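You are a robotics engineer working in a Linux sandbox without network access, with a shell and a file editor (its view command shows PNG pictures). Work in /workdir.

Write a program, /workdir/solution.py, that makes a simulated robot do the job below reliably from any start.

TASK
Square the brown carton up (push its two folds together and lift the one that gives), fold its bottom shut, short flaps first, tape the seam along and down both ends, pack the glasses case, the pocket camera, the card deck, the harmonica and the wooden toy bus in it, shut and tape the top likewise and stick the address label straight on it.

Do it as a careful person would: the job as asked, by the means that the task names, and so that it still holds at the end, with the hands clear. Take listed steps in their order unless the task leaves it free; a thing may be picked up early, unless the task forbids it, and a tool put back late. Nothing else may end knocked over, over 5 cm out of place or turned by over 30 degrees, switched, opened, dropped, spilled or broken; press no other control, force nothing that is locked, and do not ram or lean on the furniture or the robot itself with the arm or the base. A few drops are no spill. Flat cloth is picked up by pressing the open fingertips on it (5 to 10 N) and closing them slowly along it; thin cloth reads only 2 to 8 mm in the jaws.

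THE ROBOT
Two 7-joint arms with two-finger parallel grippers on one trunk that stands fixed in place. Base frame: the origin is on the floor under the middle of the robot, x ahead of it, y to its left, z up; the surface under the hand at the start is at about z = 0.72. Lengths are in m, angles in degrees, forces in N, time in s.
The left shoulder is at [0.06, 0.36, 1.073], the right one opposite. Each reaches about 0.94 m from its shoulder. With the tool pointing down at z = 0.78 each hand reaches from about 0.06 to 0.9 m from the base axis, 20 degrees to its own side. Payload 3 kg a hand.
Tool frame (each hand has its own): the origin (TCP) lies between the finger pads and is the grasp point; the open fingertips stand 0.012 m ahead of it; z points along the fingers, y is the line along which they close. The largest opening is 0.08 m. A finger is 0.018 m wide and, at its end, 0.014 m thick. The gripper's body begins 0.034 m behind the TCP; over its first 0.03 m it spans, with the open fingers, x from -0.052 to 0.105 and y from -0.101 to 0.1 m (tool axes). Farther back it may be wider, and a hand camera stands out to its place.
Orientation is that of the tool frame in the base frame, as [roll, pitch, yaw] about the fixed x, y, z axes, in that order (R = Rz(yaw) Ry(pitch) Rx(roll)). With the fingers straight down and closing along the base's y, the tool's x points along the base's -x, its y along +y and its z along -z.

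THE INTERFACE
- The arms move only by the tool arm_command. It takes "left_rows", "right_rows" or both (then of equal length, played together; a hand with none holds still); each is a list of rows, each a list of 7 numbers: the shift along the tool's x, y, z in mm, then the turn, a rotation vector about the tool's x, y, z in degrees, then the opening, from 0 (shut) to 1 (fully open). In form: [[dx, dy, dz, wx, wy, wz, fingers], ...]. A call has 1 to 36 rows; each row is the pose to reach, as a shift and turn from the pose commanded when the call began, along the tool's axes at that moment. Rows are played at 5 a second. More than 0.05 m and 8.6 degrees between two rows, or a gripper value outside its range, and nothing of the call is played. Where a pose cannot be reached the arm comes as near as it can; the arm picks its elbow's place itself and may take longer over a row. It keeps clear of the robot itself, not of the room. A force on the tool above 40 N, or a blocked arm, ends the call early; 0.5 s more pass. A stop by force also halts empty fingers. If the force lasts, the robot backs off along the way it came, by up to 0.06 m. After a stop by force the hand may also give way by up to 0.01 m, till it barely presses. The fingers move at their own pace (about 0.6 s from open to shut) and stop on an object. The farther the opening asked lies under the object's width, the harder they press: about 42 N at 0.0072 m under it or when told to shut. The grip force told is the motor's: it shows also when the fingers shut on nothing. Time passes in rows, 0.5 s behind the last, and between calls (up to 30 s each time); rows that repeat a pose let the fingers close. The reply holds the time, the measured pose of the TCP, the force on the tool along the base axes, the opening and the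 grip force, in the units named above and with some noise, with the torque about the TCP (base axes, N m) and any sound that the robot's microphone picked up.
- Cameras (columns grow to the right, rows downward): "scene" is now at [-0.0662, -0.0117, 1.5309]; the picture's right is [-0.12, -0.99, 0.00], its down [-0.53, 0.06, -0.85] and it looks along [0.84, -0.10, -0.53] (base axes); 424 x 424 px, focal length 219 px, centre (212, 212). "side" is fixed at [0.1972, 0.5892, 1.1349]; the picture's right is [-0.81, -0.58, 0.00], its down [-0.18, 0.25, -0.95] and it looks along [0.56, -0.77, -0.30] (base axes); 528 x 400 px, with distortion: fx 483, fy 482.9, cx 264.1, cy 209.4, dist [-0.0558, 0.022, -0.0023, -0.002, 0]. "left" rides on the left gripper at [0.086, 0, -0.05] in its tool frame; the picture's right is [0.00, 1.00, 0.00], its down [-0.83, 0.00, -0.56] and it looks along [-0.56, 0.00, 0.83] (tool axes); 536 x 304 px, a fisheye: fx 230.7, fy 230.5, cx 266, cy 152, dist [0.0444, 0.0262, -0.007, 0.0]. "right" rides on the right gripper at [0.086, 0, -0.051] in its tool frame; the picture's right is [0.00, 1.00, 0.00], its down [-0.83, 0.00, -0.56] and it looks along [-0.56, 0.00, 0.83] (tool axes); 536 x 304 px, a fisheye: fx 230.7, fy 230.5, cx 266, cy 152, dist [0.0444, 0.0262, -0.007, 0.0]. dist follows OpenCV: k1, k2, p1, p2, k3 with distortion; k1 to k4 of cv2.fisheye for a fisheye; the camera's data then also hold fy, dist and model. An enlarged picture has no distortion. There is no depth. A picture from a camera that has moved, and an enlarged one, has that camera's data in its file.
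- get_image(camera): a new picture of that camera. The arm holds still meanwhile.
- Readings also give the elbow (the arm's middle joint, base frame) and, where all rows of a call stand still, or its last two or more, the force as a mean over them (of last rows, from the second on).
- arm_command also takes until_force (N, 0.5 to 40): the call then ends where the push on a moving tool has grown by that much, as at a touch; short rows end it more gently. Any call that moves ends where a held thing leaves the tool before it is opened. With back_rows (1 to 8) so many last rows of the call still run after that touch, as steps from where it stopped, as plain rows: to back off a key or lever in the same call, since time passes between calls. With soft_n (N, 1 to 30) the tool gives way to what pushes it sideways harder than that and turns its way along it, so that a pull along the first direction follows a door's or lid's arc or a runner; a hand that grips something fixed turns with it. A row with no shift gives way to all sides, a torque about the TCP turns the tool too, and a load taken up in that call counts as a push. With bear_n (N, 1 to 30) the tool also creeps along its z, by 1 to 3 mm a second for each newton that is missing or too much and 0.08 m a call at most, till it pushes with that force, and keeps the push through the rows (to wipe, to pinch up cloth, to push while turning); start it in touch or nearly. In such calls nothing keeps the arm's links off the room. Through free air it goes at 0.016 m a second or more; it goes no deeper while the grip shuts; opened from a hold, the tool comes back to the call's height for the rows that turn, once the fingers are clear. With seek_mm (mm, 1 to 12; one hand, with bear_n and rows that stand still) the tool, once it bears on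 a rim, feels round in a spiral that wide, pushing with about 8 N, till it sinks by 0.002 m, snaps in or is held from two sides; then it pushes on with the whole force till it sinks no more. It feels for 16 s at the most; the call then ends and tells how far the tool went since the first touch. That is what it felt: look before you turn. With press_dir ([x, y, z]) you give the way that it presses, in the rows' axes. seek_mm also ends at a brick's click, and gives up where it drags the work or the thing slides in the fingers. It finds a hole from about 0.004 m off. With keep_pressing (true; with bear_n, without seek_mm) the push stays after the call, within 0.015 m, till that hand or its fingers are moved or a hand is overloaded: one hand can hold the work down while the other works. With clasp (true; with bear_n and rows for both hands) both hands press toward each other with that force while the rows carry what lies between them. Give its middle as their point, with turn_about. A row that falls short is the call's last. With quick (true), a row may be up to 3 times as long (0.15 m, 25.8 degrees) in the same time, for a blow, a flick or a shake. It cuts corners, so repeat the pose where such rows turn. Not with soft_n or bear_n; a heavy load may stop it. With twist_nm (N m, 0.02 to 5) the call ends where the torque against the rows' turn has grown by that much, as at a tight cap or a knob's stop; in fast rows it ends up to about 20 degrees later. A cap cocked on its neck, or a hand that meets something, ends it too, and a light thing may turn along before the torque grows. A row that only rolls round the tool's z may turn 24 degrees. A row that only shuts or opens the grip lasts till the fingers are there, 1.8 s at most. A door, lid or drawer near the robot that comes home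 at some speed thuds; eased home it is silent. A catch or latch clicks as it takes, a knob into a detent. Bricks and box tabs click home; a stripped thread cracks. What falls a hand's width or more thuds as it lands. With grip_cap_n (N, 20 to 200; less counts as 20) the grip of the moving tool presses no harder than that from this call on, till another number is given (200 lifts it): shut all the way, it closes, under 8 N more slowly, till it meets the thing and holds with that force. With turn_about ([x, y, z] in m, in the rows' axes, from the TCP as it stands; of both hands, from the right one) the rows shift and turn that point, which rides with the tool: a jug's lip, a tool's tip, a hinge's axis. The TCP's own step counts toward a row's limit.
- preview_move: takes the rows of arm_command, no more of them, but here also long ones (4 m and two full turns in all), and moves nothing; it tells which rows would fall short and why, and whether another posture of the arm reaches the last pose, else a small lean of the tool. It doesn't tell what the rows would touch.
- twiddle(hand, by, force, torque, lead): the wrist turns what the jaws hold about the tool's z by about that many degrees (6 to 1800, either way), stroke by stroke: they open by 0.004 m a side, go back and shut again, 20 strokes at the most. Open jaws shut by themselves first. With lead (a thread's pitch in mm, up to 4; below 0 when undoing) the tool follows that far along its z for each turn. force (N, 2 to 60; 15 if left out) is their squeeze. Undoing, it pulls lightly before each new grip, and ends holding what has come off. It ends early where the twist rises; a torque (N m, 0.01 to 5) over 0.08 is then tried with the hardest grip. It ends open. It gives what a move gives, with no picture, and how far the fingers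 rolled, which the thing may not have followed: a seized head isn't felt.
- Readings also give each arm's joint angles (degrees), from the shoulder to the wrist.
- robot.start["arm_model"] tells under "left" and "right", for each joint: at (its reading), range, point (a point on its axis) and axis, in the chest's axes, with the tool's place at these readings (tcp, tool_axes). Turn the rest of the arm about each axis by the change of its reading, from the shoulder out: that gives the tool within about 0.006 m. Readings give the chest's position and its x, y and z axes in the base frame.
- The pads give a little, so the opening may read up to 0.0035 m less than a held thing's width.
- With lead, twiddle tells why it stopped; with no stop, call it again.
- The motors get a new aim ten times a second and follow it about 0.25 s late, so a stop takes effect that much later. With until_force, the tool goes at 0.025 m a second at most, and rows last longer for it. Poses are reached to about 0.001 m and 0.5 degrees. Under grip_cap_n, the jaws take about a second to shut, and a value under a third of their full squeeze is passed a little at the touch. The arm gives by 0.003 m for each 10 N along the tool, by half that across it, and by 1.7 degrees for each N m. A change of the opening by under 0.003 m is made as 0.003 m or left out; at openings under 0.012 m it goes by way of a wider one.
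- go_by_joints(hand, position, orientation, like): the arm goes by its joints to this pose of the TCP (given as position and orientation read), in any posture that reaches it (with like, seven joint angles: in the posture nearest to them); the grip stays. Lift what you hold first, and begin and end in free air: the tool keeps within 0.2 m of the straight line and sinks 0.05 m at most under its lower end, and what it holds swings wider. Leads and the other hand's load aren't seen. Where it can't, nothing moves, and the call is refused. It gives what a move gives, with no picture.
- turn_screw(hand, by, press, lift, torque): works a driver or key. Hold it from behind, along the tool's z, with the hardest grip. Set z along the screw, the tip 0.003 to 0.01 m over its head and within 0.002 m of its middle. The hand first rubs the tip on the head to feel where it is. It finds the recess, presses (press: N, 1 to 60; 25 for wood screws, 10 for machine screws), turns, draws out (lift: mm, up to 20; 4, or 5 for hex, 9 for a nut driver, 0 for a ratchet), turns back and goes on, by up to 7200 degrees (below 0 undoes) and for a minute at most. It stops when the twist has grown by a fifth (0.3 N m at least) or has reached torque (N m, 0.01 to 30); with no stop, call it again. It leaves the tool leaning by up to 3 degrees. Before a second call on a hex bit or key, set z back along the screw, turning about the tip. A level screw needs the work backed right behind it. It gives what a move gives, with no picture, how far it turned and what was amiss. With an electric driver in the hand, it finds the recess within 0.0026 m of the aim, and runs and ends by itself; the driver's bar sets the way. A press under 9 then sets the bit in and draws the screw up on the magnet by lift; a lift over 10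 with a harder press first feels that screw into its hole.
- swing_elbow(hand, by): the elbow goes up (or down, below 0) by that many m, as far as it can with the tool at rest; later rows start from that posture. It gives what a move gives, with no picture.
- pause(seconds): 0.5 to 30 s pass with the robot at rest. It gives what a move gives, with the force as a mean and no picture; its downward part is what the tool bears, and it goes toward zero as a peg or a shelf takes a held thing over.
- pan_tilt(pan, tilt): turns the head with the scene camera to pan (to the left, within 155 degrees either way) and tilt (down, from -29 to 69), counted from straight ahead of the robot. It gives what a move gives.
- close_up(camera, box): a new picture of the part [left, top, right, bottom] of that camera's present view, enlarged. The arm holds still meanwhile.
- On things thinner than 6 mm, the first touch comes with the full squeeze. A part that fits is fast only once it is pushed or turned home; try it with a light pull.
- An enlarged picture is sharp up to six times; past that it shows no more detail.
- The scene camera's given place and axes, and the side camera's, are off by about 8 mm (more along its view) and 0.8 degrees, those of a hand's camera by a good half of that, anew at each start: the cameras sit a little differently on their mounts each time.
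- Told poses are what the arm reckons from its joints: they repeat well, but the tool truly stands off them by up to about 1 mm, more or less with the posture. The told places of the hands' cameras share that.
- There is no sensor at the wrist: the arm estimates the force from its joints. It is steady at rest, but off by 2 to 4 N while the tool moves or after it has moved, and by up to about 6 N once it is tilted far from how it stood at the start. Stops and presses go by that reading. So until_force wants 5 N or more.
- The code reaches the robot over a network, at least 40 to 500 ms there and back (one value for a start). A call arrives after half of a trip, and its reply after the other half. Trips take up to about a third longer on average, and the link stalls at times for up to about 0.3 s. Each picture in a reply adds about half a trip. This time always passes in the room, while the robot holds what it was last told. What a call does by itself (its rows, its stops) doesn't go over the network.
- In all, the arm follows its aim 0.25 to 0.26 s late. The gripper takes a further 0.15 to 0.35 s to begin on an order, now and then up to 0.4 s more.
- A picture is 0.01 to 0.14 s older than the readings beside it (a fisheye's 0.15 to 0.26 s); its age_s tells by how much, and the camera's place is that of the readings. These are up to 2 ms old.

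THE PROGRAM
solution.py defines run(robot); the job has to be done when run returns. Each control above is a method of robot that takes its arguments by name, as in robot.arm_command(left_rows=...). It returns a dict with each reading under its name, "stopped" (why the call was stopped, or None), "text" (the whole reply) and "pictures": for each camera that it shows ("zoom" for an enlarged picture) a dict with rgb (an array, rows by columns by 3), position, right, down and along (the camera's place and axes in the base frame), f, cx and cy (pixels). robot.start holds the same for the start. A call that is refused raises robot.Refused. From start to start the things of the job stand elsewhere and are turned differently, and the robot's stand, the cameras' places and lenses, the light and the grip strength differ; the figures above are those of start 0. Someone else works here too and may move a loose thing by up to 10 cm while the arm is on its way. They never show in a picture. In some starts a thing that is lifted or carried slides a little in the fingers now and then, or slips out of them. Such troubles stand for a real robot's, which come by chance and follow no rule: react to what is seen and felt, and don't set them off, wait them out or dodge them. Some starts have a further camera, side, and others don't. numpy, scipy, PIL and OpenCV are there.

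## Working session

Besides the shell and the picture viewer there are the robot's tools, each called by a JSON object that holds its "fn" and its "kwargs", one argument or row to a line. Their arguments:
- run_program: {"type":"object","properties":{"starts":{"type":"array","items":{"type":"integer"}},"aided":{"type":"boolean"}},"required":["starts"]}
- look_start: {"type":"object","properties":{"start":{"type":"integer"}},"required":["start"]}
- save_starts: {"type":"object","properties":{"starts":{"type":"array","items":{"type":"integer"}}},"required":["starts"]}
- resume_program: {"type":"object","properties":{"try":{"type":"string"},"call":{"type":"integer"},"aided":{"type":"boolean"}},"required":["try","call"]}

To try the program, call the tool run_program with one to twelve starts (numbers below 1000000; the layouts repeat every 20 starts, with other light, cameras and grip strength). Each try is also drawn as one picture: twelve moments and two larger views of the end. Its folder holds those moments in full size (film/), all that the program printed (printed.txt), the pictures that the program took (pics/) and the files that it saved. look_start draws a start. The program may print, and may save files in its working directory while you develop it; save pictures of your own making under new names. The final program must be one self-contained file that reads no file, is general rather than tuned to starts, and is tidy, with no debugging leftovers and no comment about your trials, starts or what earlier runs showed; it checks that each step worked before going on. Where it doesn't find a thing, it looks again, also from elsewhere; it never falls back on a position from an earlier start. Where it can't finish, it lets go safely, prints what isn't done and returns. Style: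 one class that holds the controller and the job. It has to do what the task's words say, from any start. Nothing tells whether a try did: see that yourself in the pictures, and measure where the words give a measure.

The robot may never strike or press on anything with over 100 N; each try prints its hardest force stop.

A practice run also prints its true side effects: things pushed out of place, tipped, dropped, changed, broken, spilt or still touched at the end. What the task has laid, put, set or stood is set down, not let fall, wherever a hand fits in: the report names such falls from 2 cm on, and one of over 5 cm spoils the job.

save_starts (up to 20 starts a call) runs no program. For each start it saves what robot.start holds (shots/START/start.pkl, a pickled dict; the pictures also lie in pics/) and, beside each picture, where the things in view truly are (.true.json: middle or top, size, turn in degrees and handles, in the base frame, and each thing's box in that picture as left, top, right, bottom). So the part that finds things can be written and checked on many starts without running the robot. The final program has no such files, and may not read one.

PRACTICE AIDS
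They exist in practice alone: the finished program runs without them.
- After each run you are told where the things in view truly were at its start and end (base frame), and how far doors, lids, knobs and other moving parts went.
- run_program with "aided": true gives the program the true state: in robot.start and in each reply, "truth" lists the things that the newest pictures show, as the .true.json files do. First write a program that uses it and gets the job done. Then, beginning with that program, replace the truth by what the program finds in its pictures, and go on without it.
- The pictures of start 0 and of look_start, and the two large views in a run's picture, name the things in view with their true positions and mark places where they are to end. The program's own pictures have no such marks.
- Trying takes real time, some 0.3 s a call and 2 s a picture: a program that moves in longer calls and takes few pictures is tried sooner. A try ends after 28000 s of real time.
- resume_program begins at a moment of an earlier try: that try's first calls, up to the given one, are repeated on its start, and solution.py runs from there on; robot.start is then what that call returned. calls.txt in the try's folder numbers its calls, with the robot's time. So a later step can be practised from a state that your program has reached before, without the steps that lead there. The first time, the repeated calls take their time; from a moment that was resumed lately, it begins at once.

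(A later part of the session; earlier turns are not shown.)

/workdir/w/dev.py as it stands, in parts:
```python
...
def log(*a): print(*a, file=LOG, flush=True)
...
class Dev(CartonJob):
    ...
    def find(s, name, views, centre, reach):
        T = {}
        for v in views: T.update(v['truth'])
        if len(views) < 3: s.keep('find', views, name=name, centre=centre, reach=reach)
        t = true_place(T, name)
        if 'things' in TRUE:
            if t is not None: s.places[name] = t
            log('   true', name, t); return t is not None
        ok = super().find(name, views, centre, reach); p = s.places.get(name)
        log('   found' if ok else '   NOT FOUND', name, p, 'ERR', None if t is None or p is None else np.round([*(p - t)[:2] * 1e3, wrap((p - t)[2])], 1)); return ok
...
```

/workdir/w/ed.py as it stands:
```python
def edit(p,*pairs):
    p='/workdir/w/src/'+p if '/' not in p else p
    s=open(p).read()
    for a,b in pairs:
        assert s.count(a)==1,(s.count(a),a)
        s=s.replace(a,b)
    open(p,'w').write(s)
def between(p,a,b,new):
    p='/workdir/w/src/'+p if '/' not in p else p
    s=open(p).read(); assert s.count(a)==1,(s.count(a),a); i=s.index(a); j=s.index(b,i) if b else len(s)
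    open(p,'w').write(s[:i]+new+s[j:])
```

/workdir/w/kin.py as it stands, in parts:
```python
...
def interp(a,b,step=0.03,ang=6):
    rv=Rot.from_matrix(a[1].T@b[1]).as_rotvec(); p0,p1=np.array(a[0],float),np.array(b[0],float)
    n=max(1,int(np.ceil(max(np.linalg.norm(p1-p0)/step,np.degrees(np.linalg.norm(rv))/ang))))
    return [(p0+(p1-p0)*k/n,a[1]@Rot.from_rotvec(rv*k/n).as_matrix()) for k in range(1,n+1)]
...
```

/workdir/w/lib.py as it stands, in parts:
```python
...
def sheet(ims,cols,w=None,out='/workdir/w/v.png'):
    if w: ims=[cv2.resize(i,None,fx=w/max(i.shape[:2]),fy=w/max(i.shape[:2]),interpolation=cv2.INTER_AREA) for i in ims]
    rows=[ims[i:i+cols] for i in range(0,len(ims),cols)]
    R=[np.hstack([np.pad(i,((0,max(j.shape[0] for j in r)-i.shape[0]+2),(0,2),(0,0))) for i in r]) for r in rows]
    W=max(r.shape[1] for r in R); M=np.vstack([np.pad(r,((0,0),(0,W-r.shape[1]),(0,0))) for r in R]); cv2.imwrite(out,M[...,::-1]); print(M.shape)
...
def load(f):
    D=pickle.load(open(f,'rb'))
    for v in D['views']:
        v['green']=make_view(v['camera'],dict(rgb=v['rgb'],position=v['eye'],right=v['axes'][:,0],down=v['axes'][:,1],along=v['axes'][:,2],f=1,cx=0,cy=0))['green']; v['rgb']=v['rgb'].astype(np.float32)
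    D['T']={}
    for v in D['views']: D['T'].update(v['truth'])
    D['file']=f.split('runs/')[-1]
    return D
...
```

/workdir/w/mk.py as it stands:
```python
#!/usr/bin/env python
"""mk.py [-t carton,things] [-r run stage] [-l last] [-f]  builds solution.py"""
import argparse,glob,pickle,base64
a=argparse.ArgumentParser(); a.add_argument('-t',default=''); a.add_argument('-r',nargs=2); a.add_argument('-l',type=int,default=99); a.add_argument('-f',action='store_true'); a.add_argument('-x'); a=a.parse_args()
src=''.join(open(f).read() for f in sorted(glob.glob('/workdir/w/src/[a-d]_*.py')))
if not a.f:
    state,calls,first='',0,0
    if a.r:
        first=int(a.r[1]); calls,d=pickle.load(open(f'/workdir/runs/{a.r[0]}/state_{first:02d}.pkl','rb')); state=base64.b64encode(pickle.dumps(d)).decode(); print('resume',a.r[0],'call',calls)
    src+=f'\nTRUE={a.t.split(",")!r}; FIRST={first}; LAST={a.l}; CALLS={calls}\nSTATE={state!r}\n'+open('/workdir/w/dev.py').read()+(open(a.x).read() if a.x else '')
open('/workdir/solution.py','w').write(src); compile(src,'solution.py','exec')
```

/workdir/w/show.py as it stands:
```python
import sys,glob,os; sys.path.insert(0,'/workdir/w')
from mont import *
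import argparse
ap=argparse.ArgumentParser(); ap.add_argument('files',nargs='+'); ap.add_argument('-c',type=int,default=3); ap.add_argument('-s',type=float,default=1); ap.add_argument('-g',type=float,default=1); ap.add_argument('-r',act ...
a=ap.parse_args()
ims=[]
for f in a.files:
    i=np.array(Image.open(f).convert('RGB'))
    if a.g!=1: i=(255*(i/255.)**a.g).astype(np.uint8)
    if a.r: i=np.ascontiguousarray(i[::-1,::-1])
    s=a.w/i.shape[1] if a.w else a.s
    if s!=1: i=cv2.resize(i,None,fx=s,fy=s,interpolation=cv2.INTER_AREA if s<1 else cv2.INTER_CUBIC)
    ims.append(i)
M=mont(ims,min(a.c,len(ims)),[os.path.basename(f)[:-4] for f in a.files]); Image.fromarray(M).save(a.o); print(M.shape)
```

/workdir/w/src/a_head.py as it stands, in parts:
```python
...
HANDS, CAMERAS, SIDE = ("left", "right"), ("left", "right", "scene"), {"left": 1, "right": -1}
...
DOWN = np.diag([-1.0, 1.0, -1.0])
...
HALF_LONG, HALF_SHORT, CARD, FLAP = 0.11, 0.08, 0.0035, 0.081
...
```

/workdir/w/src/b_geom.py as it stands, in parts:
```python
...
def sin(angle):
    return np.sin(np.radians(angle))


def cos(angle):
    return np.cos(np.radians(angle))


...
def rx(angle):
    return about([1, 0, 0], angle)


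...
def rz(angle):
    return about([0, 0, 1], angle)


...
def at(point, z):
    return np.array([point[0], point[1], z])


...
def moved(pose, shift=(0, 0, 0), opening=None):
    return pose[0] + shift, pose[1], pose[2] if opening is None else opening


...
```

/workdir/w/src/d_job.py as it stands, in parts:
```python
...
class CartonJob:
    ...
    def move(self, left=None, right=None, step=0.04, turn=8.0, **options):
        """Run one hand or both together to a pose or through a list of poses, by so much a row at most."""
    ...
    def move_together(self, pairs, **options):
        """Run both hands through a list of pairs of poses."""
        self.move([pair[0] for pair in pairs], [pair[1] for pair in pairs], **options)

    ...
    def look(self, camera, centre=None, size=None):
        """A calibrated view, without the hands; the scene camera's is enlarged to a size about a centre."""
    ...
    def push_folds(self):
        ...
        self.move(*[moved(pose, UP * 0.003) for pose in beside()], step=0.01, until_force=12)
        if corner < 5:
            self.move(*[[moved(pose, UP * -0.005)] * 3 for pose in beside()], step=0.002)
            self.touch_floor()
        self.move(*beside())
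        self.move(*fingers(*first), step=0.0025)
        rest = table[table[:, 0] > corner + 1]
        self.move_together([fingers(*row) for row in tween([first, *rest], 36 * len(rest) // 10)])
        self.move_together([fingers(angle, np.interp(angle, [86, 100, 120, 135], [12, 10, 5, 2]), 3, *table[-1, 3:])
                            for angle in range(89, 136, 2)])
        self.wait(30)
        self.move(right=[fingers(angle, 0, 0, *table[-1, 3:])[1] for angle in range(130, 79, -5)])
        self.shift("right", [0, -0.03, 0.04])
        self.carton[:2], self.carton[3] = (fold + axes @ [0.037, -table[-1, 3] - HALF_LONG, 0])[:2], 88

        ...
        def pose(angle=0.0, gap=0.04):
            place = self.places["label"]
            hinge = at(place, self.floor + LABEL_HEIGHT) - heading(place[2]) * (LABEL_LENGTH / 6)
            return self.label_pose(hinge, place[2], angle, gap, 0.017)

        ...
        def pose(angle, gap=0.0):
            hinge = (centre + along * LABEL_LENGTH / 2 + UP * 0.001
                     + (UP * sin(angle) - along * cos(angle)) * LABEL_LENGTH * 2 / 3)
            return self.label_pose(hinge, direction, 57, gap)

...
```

{"fn": "run_program", "kwargs": {
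  "starts": [3,8],
  "aided": true
}}

```text
start 3: the program ran to its end; ended at 290 s after 122 calls; force stops 1, the hardest at 85 N; side effects: none; picture: runs/069_start3/film.png
truly, at the start (base frame, m): brown carton middle [0.719, -0.141, 0.731], turned -92.0 degrees; glasses case middle [0.893, 0.082, 0.746], turned -92.0 degrees; brown carton inside top [0.675, -0.139, 0.812], turned -92.0 degrees; pocket camera middle [0.796, 0.161, 0.743], turned -92.0 degrees; card deck middle [0.791, 0.04, 0.738], turned -92.0 degrees; harmonica middle [0.683, 0.09, 0.739], turned -92.0 degrees; wooden toy bus middle [0.695, -0.495, 0.746], turned -92.0 degrees; address label middle [0.825, -0.51, 0.804], turned -92.0 degrees; brown carton back bottom flap middle [0.622, -0.297, 0.74], turned to 0.0 degrees (shut 90.0, open 0.0); brown carton right bottom flap middle [0.624, -0.328, 0.734], turned to -0.0 degrees (shut 90.0, open 0.0); brown carton back wall middle [0.713, -0.301, 0.74], turned to 178.0 degrees (shut 90.0, open 0.0); brown carton front bottom flap middle [0.628, -0.138, 0.731], turned to 0.0 degrees (shut 90.0, open 0.0); brown carton left bottom flap middle [0.633, -0.108, 0.737], turned to 0.0 degrees (shut 90.0, open 0.0); green work board middle [0.745, -0.242, 0.724], turned -92.0 degrees; brown carton left wall middle [0.72, -0.111, 0.737], turned to 2.0 degrees (shut 90.0, open 0.0); brown carton back top flap middle [0.804, -0.304, 0.74], turned to 0.0 degrees (shut 90.0, open 0.0)
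truly, at the end (base frame, m): brown carton middle [0.667, -0.264, 0.86], turned -19.0 degrees; glasses case middle [0.893, 0.082, 0.746], turned -92.0 degrees; brown carton inside top [0.694, -0.187, 0.905], turned -19.0 degrees; pocket camera middle [0.796, 0.161, 0.743], turned -92.0 degrees; card deck middle [0.791, 0.04, 0.738], turned -92.0 degrees; harmonica middle [0.683, 0.09, 0.739], turned -92.0 degrees; wooden toy bus middle [0.695, -0.496, 0.746], turned -92.0 degrees; address label middle [0.825, -0.511, 0.804], turned -92.0 degrees; brown carton left bottom flap middle [0.628, -0.165, 0.908], turned to 88.7 degrees (shut 90.0, open 0.0); brown carton back bottom flap middle [0.714, -0.142, 0.935], turned to 53.3 degrees (shut 90.0, open 0.0); brown carton front bottom flap middle [0.678, -0.233, 0.935], turned to 53.3 degrees (shut 90.0, open 0.0); brown carton left wall middle [0.59, -0.151, 0.86], turned to 88.3 degrees (shut 90.0, open 0.0); brown carton back wall middle [0.725, -0.111, 0.86], turned to 91.7 degrees (shut 90.0, open 0.0); brown carton right bottom flap middle [0.764, -0.21, 0.908], turned to 88.6 degrees (shut 90.0, open 0.0); brown carton left top flap middle [0.59, -0.151, 0.773], turned to -0.3 degrees (shut 90.0, open 0.0); brown carton right wall middle [0.802, -0.224, 0.86], turned to 88.3 degrees (shut 90.0, open 0.0)
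truly, parts that move: brown carton back bottom flap turns from 90 (shut) to 0 (open) degrees: 0 at the start, 0 to 90.3 on the way, 53.3 at the end; brown carton right bottom flap turns from 90 (shut) to 0 (open) degrees: -0 at the start, -0 to 146.1 on the way, 88.6 at the end; brown carton back wall turns from 90 (shut) to 0 (open) degrees: 178 at the start, 45.1 to 178 on the way, 91.7 at the end; brown carton front bottom flap turns from 90 (shut) to 0 (open) degrees: 0 at the start, -2.6 to 90.3 on the way, 53.3 at the end; brown carton left bottom flap turns from 90 (shut) to 0 (open) degrees: 0 at the start, 0 to 146.1 on the way, 88.7 at the end; brown carton left wall turns from 90 (shut) to 0 (open) degrees: 2 at the start, 2 to 134.9 on the way, 88.3 at the end; brown carton back top flap turns from 90 (shut) to 0 (open) degrees: 0 at the start, 0 to 1.9 on the way, 1.3 at the end; top bedroom chest drawer slides from 0 (shut) to 313 (open) mm: 0 at the start, 0 to 0 on the way, 0 at the end
Trying again: stopped in row 18 (left hand): the force on the tool passed its limit at 85 N (the readings are from after the stop); the commanded pose is now the measured one
Gave up (the tape gun is not in sight). Not done: tape the bottom; set it upright; spread its long flaps; turn it for packing; pack the pocket camera; pack the glasses case; pack the card deck; pack the toy bus; pack the harmonica; fold the short top flaps; turn it for taping; fold the long top flaps; tape the top; stick the label on; take the hands away.

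start 8: the program ran to its end; ended at 247 s after 105 calls; force stops 0; side effects: none; picture: runs/069_start8/film.png
truly, at the start (base frame, m): brown carton middle [0.705, -0.11, 0.731], turned -90.0 degrees; glasses case middle [0.87, 0.12, 0.746], turned -90.0 degrees; brown carton inside top [0.66, -0.11, 0.812], turned -90.0 degrees; pocket camera middle [0.77, 0.195, 0.743], turned -90.0 degrees; card deck middle [0.77, 0.074, 0.738], turned -90.0 degrees; harmonica middle [0.66, 0.12, 0.739], turned -90.0 degrees; wooden toy bus middle [0.695, -0.465, 0.746], turned -90.0 degrees; address label middle [0.825, -0.475, 0.804], turned -90.0 degrees; brown carton back bottom flap middle [0.614, -0.27, 0.74], turned to 0.0 degrees (shut 90.0, open 0.0); small soap dish middle [0.785, 0.43, 0.732], turned -90.0 degrees; brown carton right bottom flap middle [0.617, -0.3, 0.734], turned to -0.0 degrees (shut 90.0, open 0.0); brown carton back wall middle [0.705, -0.27, 0.74], turned to 178.0 degrees (shut 90.0, open 0.0); shampoo bottle middle [0.89, 0.435, 0.764], turned -90.0 degrees; round guest soap middle [0.775, 0.51, 0.73], turned -90.0 degrees; brown carton front bottom flap middle [0.614, -0.11, 0.731], turned to 0.0 degrees (shut 90.0, open 0.0); brown carton left bottom flap middle [0.618, -0.08, 0.737], turned to 0.0 degrees (shut 90.0, open 0.0)
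truly, at the end (base frame, m): brown carton middle [0.614, -0.264, 0.86], turned -35.0 degrees; glasses case middle [0.87, 0.12, 0.746], turned -90.0 degrees; brown carton inside top [0.661, -0.197, 0.905], turned -35.0 degrees; pocket camera middle [0.77, 0.195, 0.743], turned -90.0 degrees; card deck middle [0.77, 0.074, 0.738], turned -90.0 degrees; harmonica middle [0.66, 0.12, 0.739], turned -90.0 degrees; wooden toy bus middle [0.62, -0.455, 0.746], turned -87.0 degrees; address label middle [0.825, -0.475, 0.804], turned -90.0 degrees; brown carton back bottom flap middle [0.687, -0.156, 0.935], turned to 53.3 degrees (shut 90.0, open 0.0); brown carton left bottom flap middle [0.602, -0.155, 0.909], turned to 88.0 degrees (shut 90.0, open 0.0); brown carton front bottom flap middle [0.632, -0.237, 0.936], turned to 53.2 degrees (shut 90.0, open 0.0); brown carton left wall middle [0.569, -0.132, 0.86], turned to 90.8 degrees (shut 90.0, open 0.0); brown carton back wall middle [0.706, -0.129, 0.86], turned to 89.2 degrees (shut 90.0, open 0.0); brown carton right bottom flap middle [0.718, -0.238, 0.909], turned to 88.1 degrees (shut 90.0, open 0.0); brown carton right wall middle [0.751, -0.261, 0.86], turned to 90.8 degrees (shut 90.0, open 0.0); brown carton left top flap middle [0.568, -0.132, 0.773], turned to -0.1 degrees (shut 90.0, open 0.0)
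truly, parts that move: brown carton back bottom flap turns from 90 (shut) to 0 (open) degrees: 0 at the start, 0 to 90.3 on the way, 53.3 at the end; brown carton right bottom flap turns from 90 (shut) to 0 (open) degrees: -0 at the start, -0 to 145 on the way, 88.1 at the end; brown carton back wall turns from 90 (shut) to 0 (open) degrees: 178 at the start, 45.9 to 178 on the way, 89.2 at the end; brown carton front bottom flap turns from 90 (shut) to 0 (open) degrees: 0 at the start, -2.6 to 90.3 on the way, 53.2 at the end; brown carton left bottom flap turns from 90 (shut) to 0 (open) degrees: 0 at the start, 0 to 144.9 on the way, 88 at the end; brown carton back top flap turns from 90 (shut) to 0 (open) degrees: 0 at the start, 0 to 5.9 on the way, 5.9 at the end; top bedroom chest drawer slides from 0 (shut) to 313 (open) mm: 0 at the start, 0 to 0 on the way, 0 at the end; brown carton left wall turns from 90 (shut) to 0 (open) degrees: 2 at the start, 2 to 134.1 on the way, 90.8 at the end
Gave up (the tape gun is not in sight). Not done: tape the bottom; set it upright; spread its long flaps; turn it for packing; pack the pocket camera; pack the glasses case; pack the card deck; pack the toy bus; pack the harmonica; fold the short top flaps; turn it for taping; fold the long top flaps; tape the top; stick the label on; take the hands away.
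```

```bash
cd /workdir; ls runs/069_start3 | wc -l
```

```text
23
```

```bash
cd /workdir; grep -v "get_image\|close_up" runs/069_start3/log.txt | sed -n '/===== 1/,/===== 2/p' | cut -c1-330; grep "true\|##" runs/069_start8/log.txt | cut -c1-250; python - <<'E'
exec(open('/workdir/w/lib.py').read())
for f in sorted(glob.glob('runs/069_start8/v*.pkl')):
    D=load(f); print(f[-16:],[ (v['camera'],len(v['truth']),v['truth'].get('wooden toy bus',{}).get('centre')) for v in D['views']][-4:])
print(list(D['T']))
sheet([D['views'][0]['rgb'].astype(np.uint8)],1)
E
```

```text
===== 1 square the carton up calls 22
23 see_carton t=38 |l p[ 0.6962 -0.0489  0.9919] F[0. 0. 1.] g0.0799 q24,44,13,65,-10,71,-52 |r p[ 0.6963 -0.3888  0.9925] F[-0. -1. -0.] g0.0799 q2,19,-5,104,2,56,-94
24 settle:wait t=39 |l p[ 0.6964 -0.0491  0.9922] F[0. 0. 1.] g0.0799 |r p[ 0.6964 -0.3889  0.9925] F[ 0. -1. -0.] g0.0799
   true carton lying [ 0.716 -0.221 -2.     2.     0.     0.     0.     0.   ]
28 push_folds t=43 |l p[ 0.6864 -0.0099  0.7938] F[-0.  0.  3.] g0.0000 q21,53,11,79,-12,48,-54 |r p[ 0.6725 -0.4289  0.7933] F[-1. -0. -1.] g0.0000 q-2,36,-4,111,4,32,-97
29 push_folds t=46 |l p[ 0.6862 -0.0101  0.7458] F[ 0. -1.  3.] g0.0000 q22,59,11,77,-13,45,-54 |r p[ 0.6721 -0.4295  0.7457] F[-1.  0. -0.] g0.0000 q-1,42,-4,109,6,28,-99
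30 push_folds t=48 |l p[ 0.6861 -0.01    0.7411] F[-2.  2.  8.] g0.0000 q22,59,11,76,-13,45,-54 |r p[ 0.6719 -0.4294  0.7406] F[-2. -1.  7.] g0.0000 q-1,43,-4,109,6,28,-99
   floor 0.7291 -> 0.7288
31 push_folds t=49 |l p[ 0.6861 -0.0097  0.7417] F[0. 0. 2.] g0.0000 q22,59,11,76,-13,45,-54 |r p[ 0.6718 -0.4294  0.743 ] F[ 0. -1. -0.] g0.0000 q-1,42,-4,109,6,28,-99
32 push_folds t=52 |l p[ 0.6891 -0.0223  0.7428] F[-5. 32.  8.] g0.0000 q23,61,10,72,-13,48,-53 |r p[ 0.6721 -0.4186  0.7427] F[ -2. -31.  -0.] g0.0000 q0,42,-5,109,6,28,-96
33 push_folds t=60 |l p[ 0.6838 -0.1102  0.7479] F[ 0.  7. -2.] g0.0000 q7,71,36,74,0,27,-74 |r p[ 0.6746 -0.3607  0.9028] F[-4. -6.  7.] g0.0000 q38,34,-32,106,-30,57,-58
34 push_folds t=64 |l p[ 0.6865 -0.0309  0.8664] F[ 1.  2. -1.] g0.0007 q-6,52,41,93,4,30,-77 |r p[ 0.6774 -0.269   0.8851] F[-2. -3.  0.] g0.0000 q41,38,-26,98,-26,64,-55 ## stopped in row 18 (left hand): the force on the tool passed its limit at 85 N (the readings are from after the stop); the commanded pose is now the measure
35 back_off t=66 |l p[ 0.6856 -0.0322  0.8655] F[-0.  1. -1.] g0.0101 q-6,52,41,93,4,30,-77
36 back_off t=68 |l p[ 0.6857 -0.009   0.8982] F[-0.  0. -1.] g0.0101 q-10,47,43,96,6,33,-77
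37 back_off t=69 |l p[ 0.6868 -0.0087  0.9519] F[ 1.  2. -0.] g0.0101 q-11,42,45,96,7,37,-75
38 back_off t=71 |r p[ 0.6774 -0.2693  0.8858] F[-2. -4. -1.] g0.0101 q41,38,-26,98,-26,64,-55
39 back_off t=73 |r p[ 0.6789 -0.2418  0.9147] F[-2. -4. -1.] g0.0101 q42,37,-26,95,-25,69,-55
40 back_off t=74 |r p[ 0.6787 -0.2416  0.9527] F[-2. -4. -0.] g0.0101 q43,34,-26,94,-26,72,-57
41 see_carton t=76 |l p[ 0.695  -0.0519  0.9919] F[-1.  0.  2.] g0.0799 q18,46,24,64,-18,72,-49 |r p[ 0.6958 -0.3898  0.9936] F[-1.  0. -1.] g0.0799 q14,20,-19,104,7,56,-97
42 settle:wait t=78 |l p[ 0.6951 -0.0521  0.9914] F[-0.  0.  1.] g0.0799 |r p[ 0.6964 -0.3907  0.993 ] F[-0. -0. -1.] g0.0799
   true carton lying [ 0.7165 -0.258  -3.     67.8     0.      0.      0.      0.    ]
46 push_folds t=81 |l p[ 0.6867 -0.0941  0.7988] F[-0.  1.  1.] g0.0000 q7,63,34,77,-8,35,-64 |r p[ 0.6713 -0.4129  0.9419] F[-2. -2. -1.] g0.0000 q34,28,-33,109,-31,56,-63
47 push_folds t=84 |l p[ 0.687  -0.094   0.7518] F[0. 0. 0.] g0.0000 q9,68,33,73,-9,33,-65 |r p[ 0.672  -0.4136  0.895 ] F[-3. -4. -1.] g0.0000 q33,33,-31,109,-31,52,-60
48 push_folds t=85 |l p[ 0.6862 -0.0936  0.7486] F[ 0.  1. -0.] g0.0000 q9,69,32,73,-9,32,-66 |r p[ 0.6719 -0.4135  0.8918] F[-2. -3. -1.] g0.0000 q33,33,-31,109,-31,51,-60
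49 push_folds t=87 |l p[ 0.688  -0.103   0.7502] F[0. 9. 2.] g0.0000 q10,69,32,71,-9,33,-65 |r p[ 0.6723 -0.3996  0.8914] F[-4. -6.  5.] g0.0000 q33,33,-31,108,-30,53,-59
50 push_folds t=90 |l p[ 0.6862 -0.1102  0.7493] F[ 0.  6. -0.] g0.0000 q5,73,39,73,-6,29,-71 |r p[ 0.6749 -0.3576  0.9033] F[-4. -6.  8.] g0.0000 q38,35,-31,105,-30,59,-57
51 push_folds t=95 |l p[0.6926 0.0086 0.9288] F[ 0.  2. -0.] g0.0000 q-16,48,49,95,-1,38,-73 |r p[ 0.6808 -0.2351  0.856 ] F[-1. -4. -1.] g0.0000 q42,45,-24,92,-25,67,-51
52 push_folds:wait t=126 |l p[0.6925 0.0081 0.9285] F[ 0.  1. -0.] g0.0000 |r p[ 0.6807 -0.2353  0.8562] F[-1. -4. -1.] g0.0000
53 push_folds t=129 |r p[ 0.6731 -0.376   0.9022] F[-2. -4. -1.] g0.0000 q37,34,-31,106,-31,58,-57
54 push_folds t=130 |r p[ 0.6737 -0.4063  0.942 ] F[-1. -3. -1.] g0.0000 q36,29,-33,107,-33,59,-60
55 see_carton t=132 |l p[ 0.6976 -0.0649  0.9913] F[-1.  0.  1.] g0.0796 q17,50,28,59,-22,75,-47 |r p[ 0.6977 -0.4039  0.9929] F[-2.  1. -2.] g0.0799 q13,20,-18,103,7,56,-99
56 settle:wait t=134 |l p[ 0.6969 -0.0671  0.9912] F[-1.  0.  1.] g0.0796 |r p[ 0.698  -0.4051  0.9934] F[-0. -1. -1.] g0.0799
   true carton lying [ 0.7175 -0.2305 -3.     92.5     0.      0.      0.      0.    ]
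===== 2 stand it bottom up calls 59
   true pocket camera [ 0.77   0.195 90.   ]
   true glasses case [ 0.87  0.12 90.  ]
   true card deck [ 0.77   0.074 90.   ]
   true toy bus [ 0.695 -0.465 90.   ]
   true harmonica [ 0.66  0.12 90.  ]
   true tape gun [ 0.68  -0.622  0.   ]
   true label [ 0.825 -0.475  0.   ]
   true carton lying [ 0.705 -0.19   0.     2.     0.     0.     0.     0.   ]
   true carton lying [ 0.709  -0.1975 -2.     90.8     0.      0.      0.      0.    ]
   true carton inverted [ 0.679  -0.1295 91.0276 88.623   0.      0.      0.3     0.6   ]
   true carton inverted [ 0.678  -0.13   90.7673 88.534   0.     88.1     0.3    88.    ]
   true carton inverted [  0.7045  -0.1685 161.2413  87.671   -0.1     88.       0.3     87.9   ]
   true carton inverted [  0.7     -0.1795 -16.0861  92.6449  90.3     90.      90.1     90.    ]
   true tape gun None
/v001_survey.pkl [('left', 16, [0.695, -0.465, 0.746]), ('right', 16, [0.695, -0.465, 0.746]), ('left', 16, [0.695, -0.465, 0.746]), ('right', 16, [0.695, -0.465, 0.746])]
/v002_carton.pkl [('left', 16, [0.695, -0.465, 0.746]), ('right', 16, [0.695, -0.465, 0.746]), ('scene', 16, [0.695, -0.465, 0.746])]
/v003_carton.pkl [('left', 16, [0.62, -0.455, 0.746]), ('right', 16, [0.62, -0.455, 0.746]), ('scene', 16, [0.62, -0.455, 0.746])]
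/v004_carton.pkl [('left', 16, [0.62, -0.455, 0.746]), ('right', 16, [0.62, -0.455, 0.746]), ('scene', 16, [0.62, -0.455, 0.746])]
/v005_carton.pkl [('left', 16, [0.62, -0.455, 0.746]), ('right', 16, [0.62, -0.455, 0.746]), ('scene', 16, [0.62, -0.455, 0.746])]
/v006_carton.pkl [('left', 16, [0.62, -0.455, 0.746]), ('right', 16, [0.62, -0.455, 0.746]), ('scene', 16, [0.62, -0.455, 0.746])]
/v007_carton.pkl [('right', 16, [0.62, -0.455, 0.746]), ('right', 16, [0.62, -0.455, 0.746]), ('left', 16, [0.62, -0.455, 0.746]), ('scene', 16, [0.62, -0.455, 0.746])]
t8/v008_find.pkl [('right', 16, [0.62, -0.455, 0.746])]
['brown carton', 'glasses case', 'brown carton inside', 'pocket camera', 'card deck', 'harmonica', 'wooden toy bus', 'address label', 'brown carton left bottom flap', 'brown carton left wall', 'brown carton back bottom flap', 'brown carton front bottom flap', 'brown carton back wall', 'brown carton right bottom flap', 'brown carton left top flap', 'brown carton back top flap']
(306, 538, 3)
```

View /workdir/w/v.png

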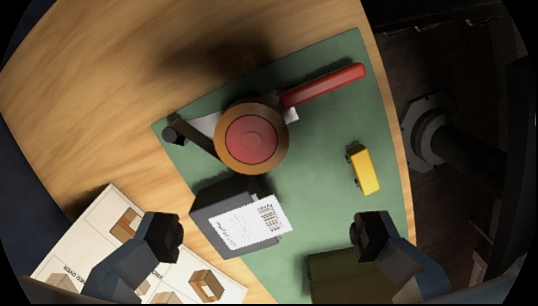

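```bash
cd /workdir; cat > w/x.py <<'E'
def run(robot):
    global CALLS
    s=Dev(robot); s.reading=robot.start; s.floor=0.7288; axes=rz(-2); fold=at([.716,-.221],0)+axes@[-.037,.19,0]
    def fingers(angle, push, lift, slide, left_lean, right_lean):
        force = np.array([0, push * cos(angle) + lift * sin(angle), lift * cos(angle) - push * sin(angle)])
        left_turn, right_turn = rx(-left_lean) @ rz(-90) @ DOWN, rx(-right_lean) @ rz(90) @ DOWN
        stop = force[1] * np.interp(angle, [25, 35, 86, 87], [1, 0.6, 0.3, 0]) / 1800
        away = np.interp(angle, [87, 95, 135], [0, 0.012, 0.12])
        left = np.array([0, 0.009 + 0.004 * sin(2 * left_lean) - stop + away, 0.012 * cos(left_lean) + 0.009 * sin(left_lean) + np.interp(angle, [25, 50], [0.002, 0.006]) + 1.5 * away])
        right = (np.array([0, -2 * (HALF_LONG + HALF_SHORT * cos(angle)), CARD + 2 * HALF_SHORT * sin(angle)]) + right_turn @ [0.009 + 0.003 * sin(min(angle, 90)), 0, -0.0045] + force / [1800, 1800, 3000])
        return [(at(fold, s.floor) + axes @ (p - [0, slide, 0]), axes @ turn, 0.0) for p, turn in ((left, left_turn), (right, right_turn))]
    s.pose=dict(zip(HANDS,fingers(86,12,3,.095,35,45)))
    P=lambda a:fingers(a, np.interp(a, [86, 100, 120, 135], [12, 10, 5, 2]), 3, .095,35,45)
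    s.move_together([P(a) for a in range(89,108,2)])
    for a in range(109,136,2):
        s.move(*P(a)); log(a,s.reading['left_torque'],s.reading['left_elbow'],s.reading['right_elbow'])
        if a in (115,123,131): s.look('scene',np.array([.68,-.06,.93]),.5); s.look('left')
E
python w/mk.py -t carton,things -r 069_start3 1 -x w/x.py; sed -n 30,37p runs/069_start3/calls.txt
```

```text
resume 069_start3 call 22
30 47.6 s arm_command
31 48.6 s arm_command
32 51.9 s arm_command
33 59.9 s arm_command
34 64.3 s arm_command
35 65.9 s arm_command
36 67.5 s arm_command
37 69.3 s arm_command
```

{"fn": "resume_program", "kwargs": {
  "try": "069_start3",
  "call": 33,
  "aided": true
}}

```text
start 3: the program ran to its end; ended at 81 s after 21 calls; force stops 0; side effects: parcel right is still touched; picture: runs/070_start3/film.png
truly, at the start (base frame, m): brown carton middle [0.719, -0.141, 0.731], turned -92.0 degrees; glasses case middle [0.893, 0.082, 0.746], turned -92.0 degrees; brown carton inside top [0.675, -0.139, 0.812], turned -92.0 degrees; pocket camera middle [0.796, 0.161, 0.743], turned -92.0 degrees; card deck middle [0.791, 0.04, 0.738], turned -92.0 degrees; harmonica middle [0.683, 0.09, 0.739], turned -92.0 degrees; wooden toy bus middle [0.695, -0.495, 0.746], turned -92.0 degrees; address label middle [0.825, -0.51, 0.804], turned -92.0 degrees; brown carton back bottom flap middle [0.622, -0.297, 0.74], turned to 0.0 degrees (shut 90.0, open 0.0); brown carton right bottom flap middle [0.624, -0.328, 0.734], turned to -0.0 degrees (shut 90.0, open 0.0); brown carton back wall middle [0.713, -0.301, 0.74], turned to 178.0 degrees (shut 90.0, open 0.0); brown carton front bottom flap middle [0.628, -0.138, 0.731], turned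 to 0.0 degrees (shut 90.0, open 0.0); brown carton left bottom flap middle [0.633, -0.108, 0.737], turned to 0.0 degrees (shut 90.0, open 0.0); green work board middle [0.745, -0.242, 0.724], turned -92.0 degrees; brown carton left wall middle [0.72, -0.111, 0.737], turned to 2.0 degrees (shut 90.0, open 0.0); brown carton back top flap middle [0.804, -0.304, 0.74], turned to 0.0 degrees (shut 90.0, open 0.0)
truly, at the end (base frame, m): brown carton middle [0.719, -0.232, 0.731], turned -94.0 degrees; glasses case middle [0.893, 0.082, 0.746], turned -92.0 degrees; brown carton inside top [0.674, -0.23, 0.812], turned -94.0 degrees; pocket camera middle [0.796, 0.161, 0.743], turned -92.0 degrees; card deck middle [0.791, 0.04, 0.738], turned -92.0 degrees; harmonica middle [0.683, 0.09, 0.739], turned -92.0 degrees; wooden toy bus middle [0.695, -0.496, 0.746], turned -92.0 degrees; address label middle [0.825, -0.511, 0.804], turned -92.0 degrees; brown carton right wall middle [0.715, -0.288, 0.791], turned to 134.1 degrees (shut 90.0, open 0.0); brown carton right bottom flap middle [0.628, -0.282, 0.791], turned to -0.0 degrees (shut 90.0, open 0.0); brown carton back wall middle [0.726, -0.121, 0.849], turned to 45.9 degrees (shut 90.0, open 0.0); brown carton back bottom flap middle [0.635, -0.115, 0.849], turned to 0.4 degrees (shut 90.0, open 0.0); brown carton front bottom flap middle [0.628, -0.227, 0.731], turned to 0.0 degrees (shut 90.0, open 0.0); green work board middle [0.745, -0.242, 0.724], turned -92.0 degrees; brown carton right top flap middle [0.803, -0.293, 0.791], turned to -0.0 degrees (shut 90.0, open 0.0); brown carton left bottom flap middle [0.642, -0.06, 0.789], turned to 0.1 degrees (shut 90.0, open 0.0)
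truly, parts that move: brown carton back bottom flap turns from 90 (shut) to 0 (open) degrees: 0 at the start, 0 to 0.4 on the way, 0.4 at the end; brown carton right bottom flap turns from 90 (shut) to 0 (open) degrees: -0 at the start, -0 to -0 on the way, -0 at the end; brown carton back wall turns from 90 (shut) to 0 (open) degrees: 178 at the start, 45 to 178 on the way, 45.9 at the end; brown carton front bottom flap turns from 90 (shut) to 0 (open) degrees: 0 at the start, 0 to 0.1 on the way, 0 at the end; brown carton left bottom flap turns from 90 (shut) to 0 (open) degrees: 0 at the start, 0 to 0.2 on the way, 0.1 at the end; brown carton left wall turns from 90 (shut) to 0 (open) degrees: 2 at the start, 2 to 135 on the way, 134 at the end; brown carton back top flap turns from 90 (shut) to 0 (open) degrees: 0 at the start, 0 to 0.1 on the way, 0.1 at the end; top bedroom chest drawer slides from 0 (shut) to 313 (open) mm: 0 at the start, 0 to 0 on the way, 0 at the end
```

```bash
cd /workdir; cut -c1-250 runs/070_start3/log.txt; python w/show.py runs/070_start3/pics/*.png -c 4 -w 400
```

```text
23 run t=63 |l p[ 0.6845 -0.0665  0.8142] F[-1.  3. -3.] g0.0000 q0,60,39,86,1,28,-74 |r p[ 0.6771 -0.3032  0.8979] F[-3. -5.  7.] g0.0000 q40,36,-29,101,-28,62,-56
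24 run t=64 |l p[ 0.6844 -0.0612  0.8221] F[-0.  4. -4.] g0.0000 q-1,59,39,88,1,28,-75 |r p[ 0.6772 -0.2972  0.8972] F[-4. -6.  9.] g0.0000 q40,36,-28,101,-28,62,-56
109 [-0.27, -0.13, -0.08] [0.3649, 0.316, 1.1809] [0.2731, -0.2279, 1.2818]
25 run t=65 |l p[ 0.6848 -0.0557  0.8295] F[-0.  4. -4.] g0.0000 q-2,57,39,89,1,29,-75 |r p[ 0.6777 -0.2919  0.8964] F[-2. -6. 11.] g0.0000 q41,37,-28,100,-27,63,-55
111 [-0.21, -0.17, -0.25] [0.3629, 0.32, 1.187] [0.273, -0.2259, 1.281]
26 run t=66 |l p[ 0.6849 -0.05    0.8378] F[-1.  5. -4.] g0.0000 q-3,56,40,90,1,29,-75 |r p[ 0.6776 -0.2853  0.8952] F[-2. -5. 14.] g0.0000 q41,37,-28,100,-27,63,-55
113 [-0.17, -0.29, -0.12] [0.361, 0.3251, 1.1942] [0.2743, -0.225, 1.2801]
27 run t=67 |l p[ 0.6847 -0.0446  0.8464] F[-1.  4. -4.] g0.0000 q-4,55,40,91,2,30,-75 |r p[ 0.6781 -0.2786  0.8939] F[-3. -3. 15.] g0.0000 q41,37,-27,99,-27,63,-55
115 [-0.06, -0.11, -0.14] [0.359, 0.3291, 1.201] [0.2741, -0.223, 1.278]
28 close_up scene
29 get_image left
30 run t=69 |l p[ 0.6851 -0.039   0.8536] F[ 1.  5. -6.] g0.0000 q-4,53,40,92,4,30,-76 |r p[ 0.6787 -0.2742  0.8921] F[-3. -4. 16.] g0.0000 q41,38,-27,99,-26,63,-55
117 [-0.49, -0.28, -0.17] [0.3562, 0.331, 1.2091] [0.2747, -0.2219, 1.2761]
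31 run t=70 |l p[ 0.6851 -0.0347  0.864 ] F[ 1.  3. -0.] g0.0000 q-5,52,40,92,4,31,-76 |r p[ 0.6769 -0.2725  0.8821] F[-4. -5.  3.] g0.0000 q41,39,-27,98,-27,64,-54
119 [-0.11, 0.06, -0.13] [0.3521, 0.3341, 1.216] [0.2779, -0.2161, 1.2689]
32 run t=71 |l p[ 0.6864 -0.0294  0.8727] F[ 1.  3. -1.] g0.0000 q-6,51,41,93,4,31,-76 |r p[ 0.6774 -0.2678  0.8801] F[-2. -6.  2.] g0.0000 q42,40,-27,97,-27,65,-54
121 [0.09, 0.04, -0.28] [0.3499, 0.3371, 1.222] [0.2792, -0.2139, 1.266]
33 run t=72 |l p[ 0.6867 -0.023   0.8793] F[ 1.  6. -3.] g0.0000 q-7,50,41,94,4,32,-76 |r p[ 0.6782 -0.2634  0.8783] F[-4. -6.  5.] g0.0000 q42,40,-26,97,-26,65,-53
123 [0.0, -0.24, -0.16] [0.3469, 0.3421, 1.2272] [0.2801, -0.2129, 1.2651]
34 close_up scene
35 get_image left
36 run t=74 |l p[ 0.6862 -0.0179  0.8869] F[ 1.  4. -4.] g0.0000 q-8,49,41,95,5,33,-76 |r p[ 0.6782 -0.2575  0.8765] F[-5. -6.  7.] g0.0000 q42,40,-26,96,-26,65,-53
125 [0.12, -0.06, -0.24] [0.3439, 0.345, 1.2329] [0.28, -0.212, 1.2631]
37 run t=75 |l p[ 0.6862 -0.0137  0.8972] F[ 0.  1. -1.] g0.0000 q-9,48,42,95,5,33,-77 |r p[ 0.6779 -0.2528  0.8704] F[-1. -4.  0.] g0.0000 q42,42,-26,96,-26,65,-53
127 [-0.24, -0.12, -0.08] [0.3412, 0.3491, 1.239] [0.282, -0.2082, 1.2581]
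38 run t=76 |l p[ 0.6863 -0.0089  0.9046] F[ 1.  1. -1.] g0.0000 q-10,47,43,96,5,34,-77 |r p[ 0.6782 -0.2486  0.8667] F[-1. -4. -0.] g0.0000 q42,42,-26,95,-26,66,-53
129 [-0.06, -0.11, -0.22] [0.3379, 0.3519, 1.2439] [0.2831, -0.2059, 1.255]
39 run t=77 |l p[ 0.6869 -0.0028  0.9132] F[-0.  1.  0.] g0.0000 q-11,46,43,96,6,35,-77 |r p[ 0.678  -0.2442  0.8632] F[-2. -4. -0.] g0.0000 q42,43,-25,94,-26,66,-52
131 [-0.16, -0.12, -0.15] [0.3349, 0.356, 1.2501] [0.284, -0.2041, 1.2519]
40 close_up scene
41 get_image left
42 run t=79 |l p[0.6869 0.0019 0.9209] F[-1.  1. -1.] g0.0000 q-12,45,44,97,6,35,-77 |r p[ 0.6785 -0.2403  0.8597] F[-1. -5.  0.] g0.0000 q42,43,-25,94,-25,66,-52
133 [-0.04, -0.34, -0.25] [0.332, 0.359, 1.2538] [0.285, -0.2018, 1.2488]
43 run t=80 |l p[0.6868 0.0079 0.9296] F[0. 1. 0.] g0.0000 q-13,43,44,97,6,36,-77 |r p[ 0.6787 -0.236   0.8564] F[-2. -4. -0.] g0.0000 q43,45,-26,93,-24,66,-52
135 [-0.1, -0.13, -0.11] [0.328, 0.3631, 1.2599] [0.285, -0.196, 1.245]
(800, 1600, 3)
```

View /workdir/w/v.png

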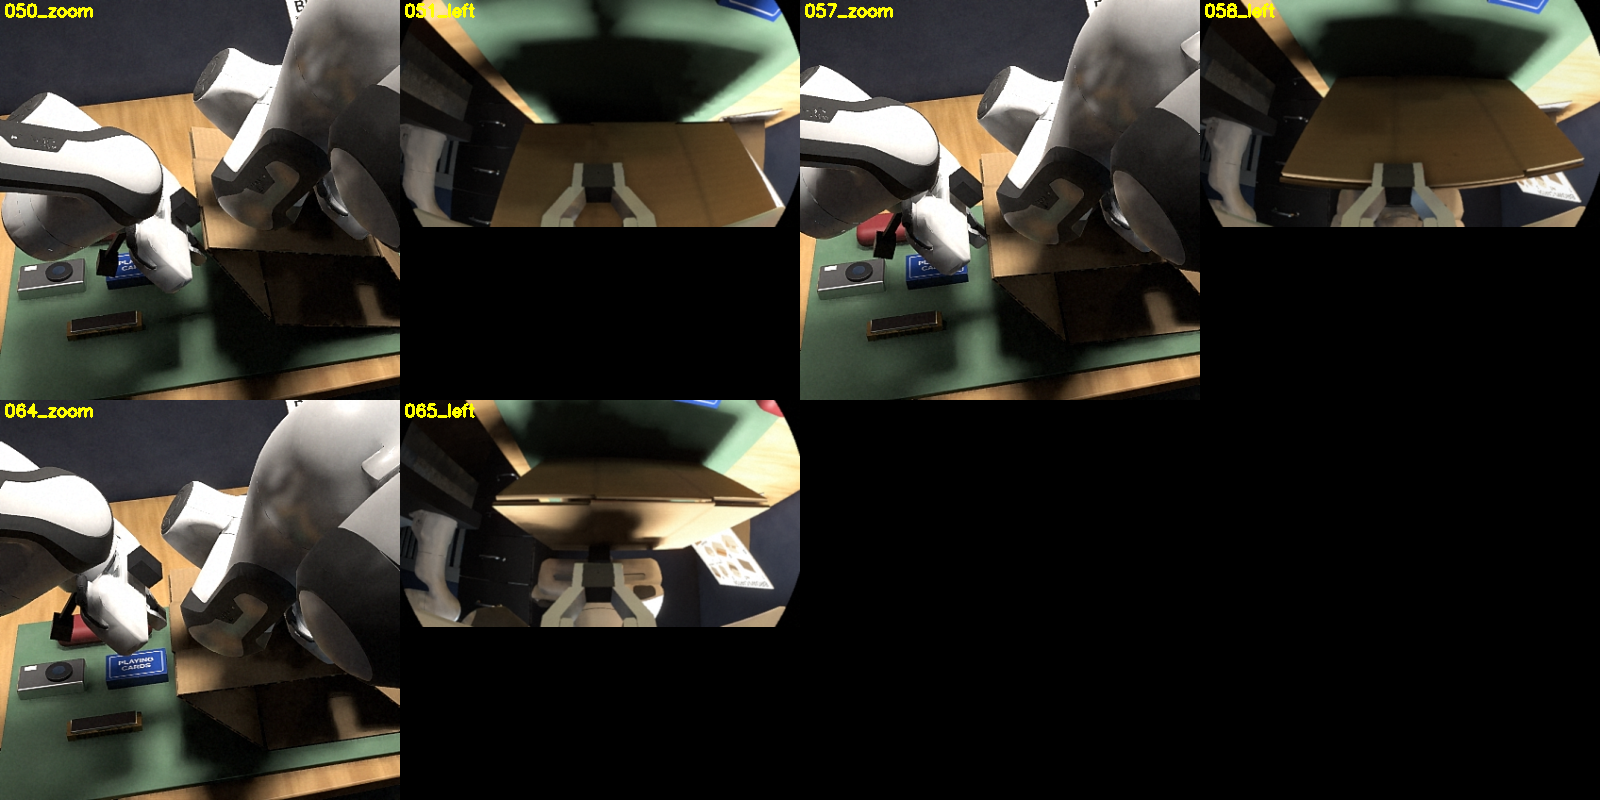

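```bash
cd /workdir; python - <<'E'
exec(open('w/ed.py').read())
edit('d_job.py',('''            stop = force[1] * np.interp(angle, [25, 35, 86, 87], [1, 0.6, 0.3, 0]) / 1800
            away = np.interp(angle, [87, 95, 135], [0, 0.012, 0.12])
            left = np.array([0, 0.009 + 0.004 * sin(2 * left_lean) - stop + away, 0.012 * cos(left_lean)
                             + 0.009 * sin(left_lean) + np.interp(angle, [25, 50], [0.002, 0.006]) + 1.5 * away])
''','''            stop = force[1] * np.interp(angle, [25, 35, 86], [1, 0.6, 0.3]) / 1800
            left = np.array([0, 0.009 + 0.004 * sin(2 * left_lean) - stop,
                             0.012 * cos(left_lean) + 0.009 * sin(left_lean) + np.interp(angle, [25, 50], [0.002, 0.006])])
'''),('''        self.move_together([fingers(angle, np.interp(angle, [86, 100, 120, 135], [12, 10, 5, 2]), 3, *table[-1, 3:])
                            for angle in range(89, 136, 2)])
''','''        self.move(right=[fingers(angle, 13, 3, *table[-1, 3:])[1] for angle in (88, 90, 92)])
        self.move(left=[moved(self.pose["left"], by) for by in ([0, 0.025, 0.02], [0, 0.04, 0.06], [0, 0.2, 0.18])])
        self.move(right=[fingers(angle, np.interp(angle, [92, 100, 120, 135], [13, 11, 6, 2]), 3, *table[-1, 3:])[1]
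                         for angle in range(93, 136, 2)])
'''))
edit('/workdir/w/dev.py',("log('   true', name, t); return t is not None","log('   true', name, t); return name in s.places"))
E
python w/mk.py -t carton,things
```

```text
(no output)
```

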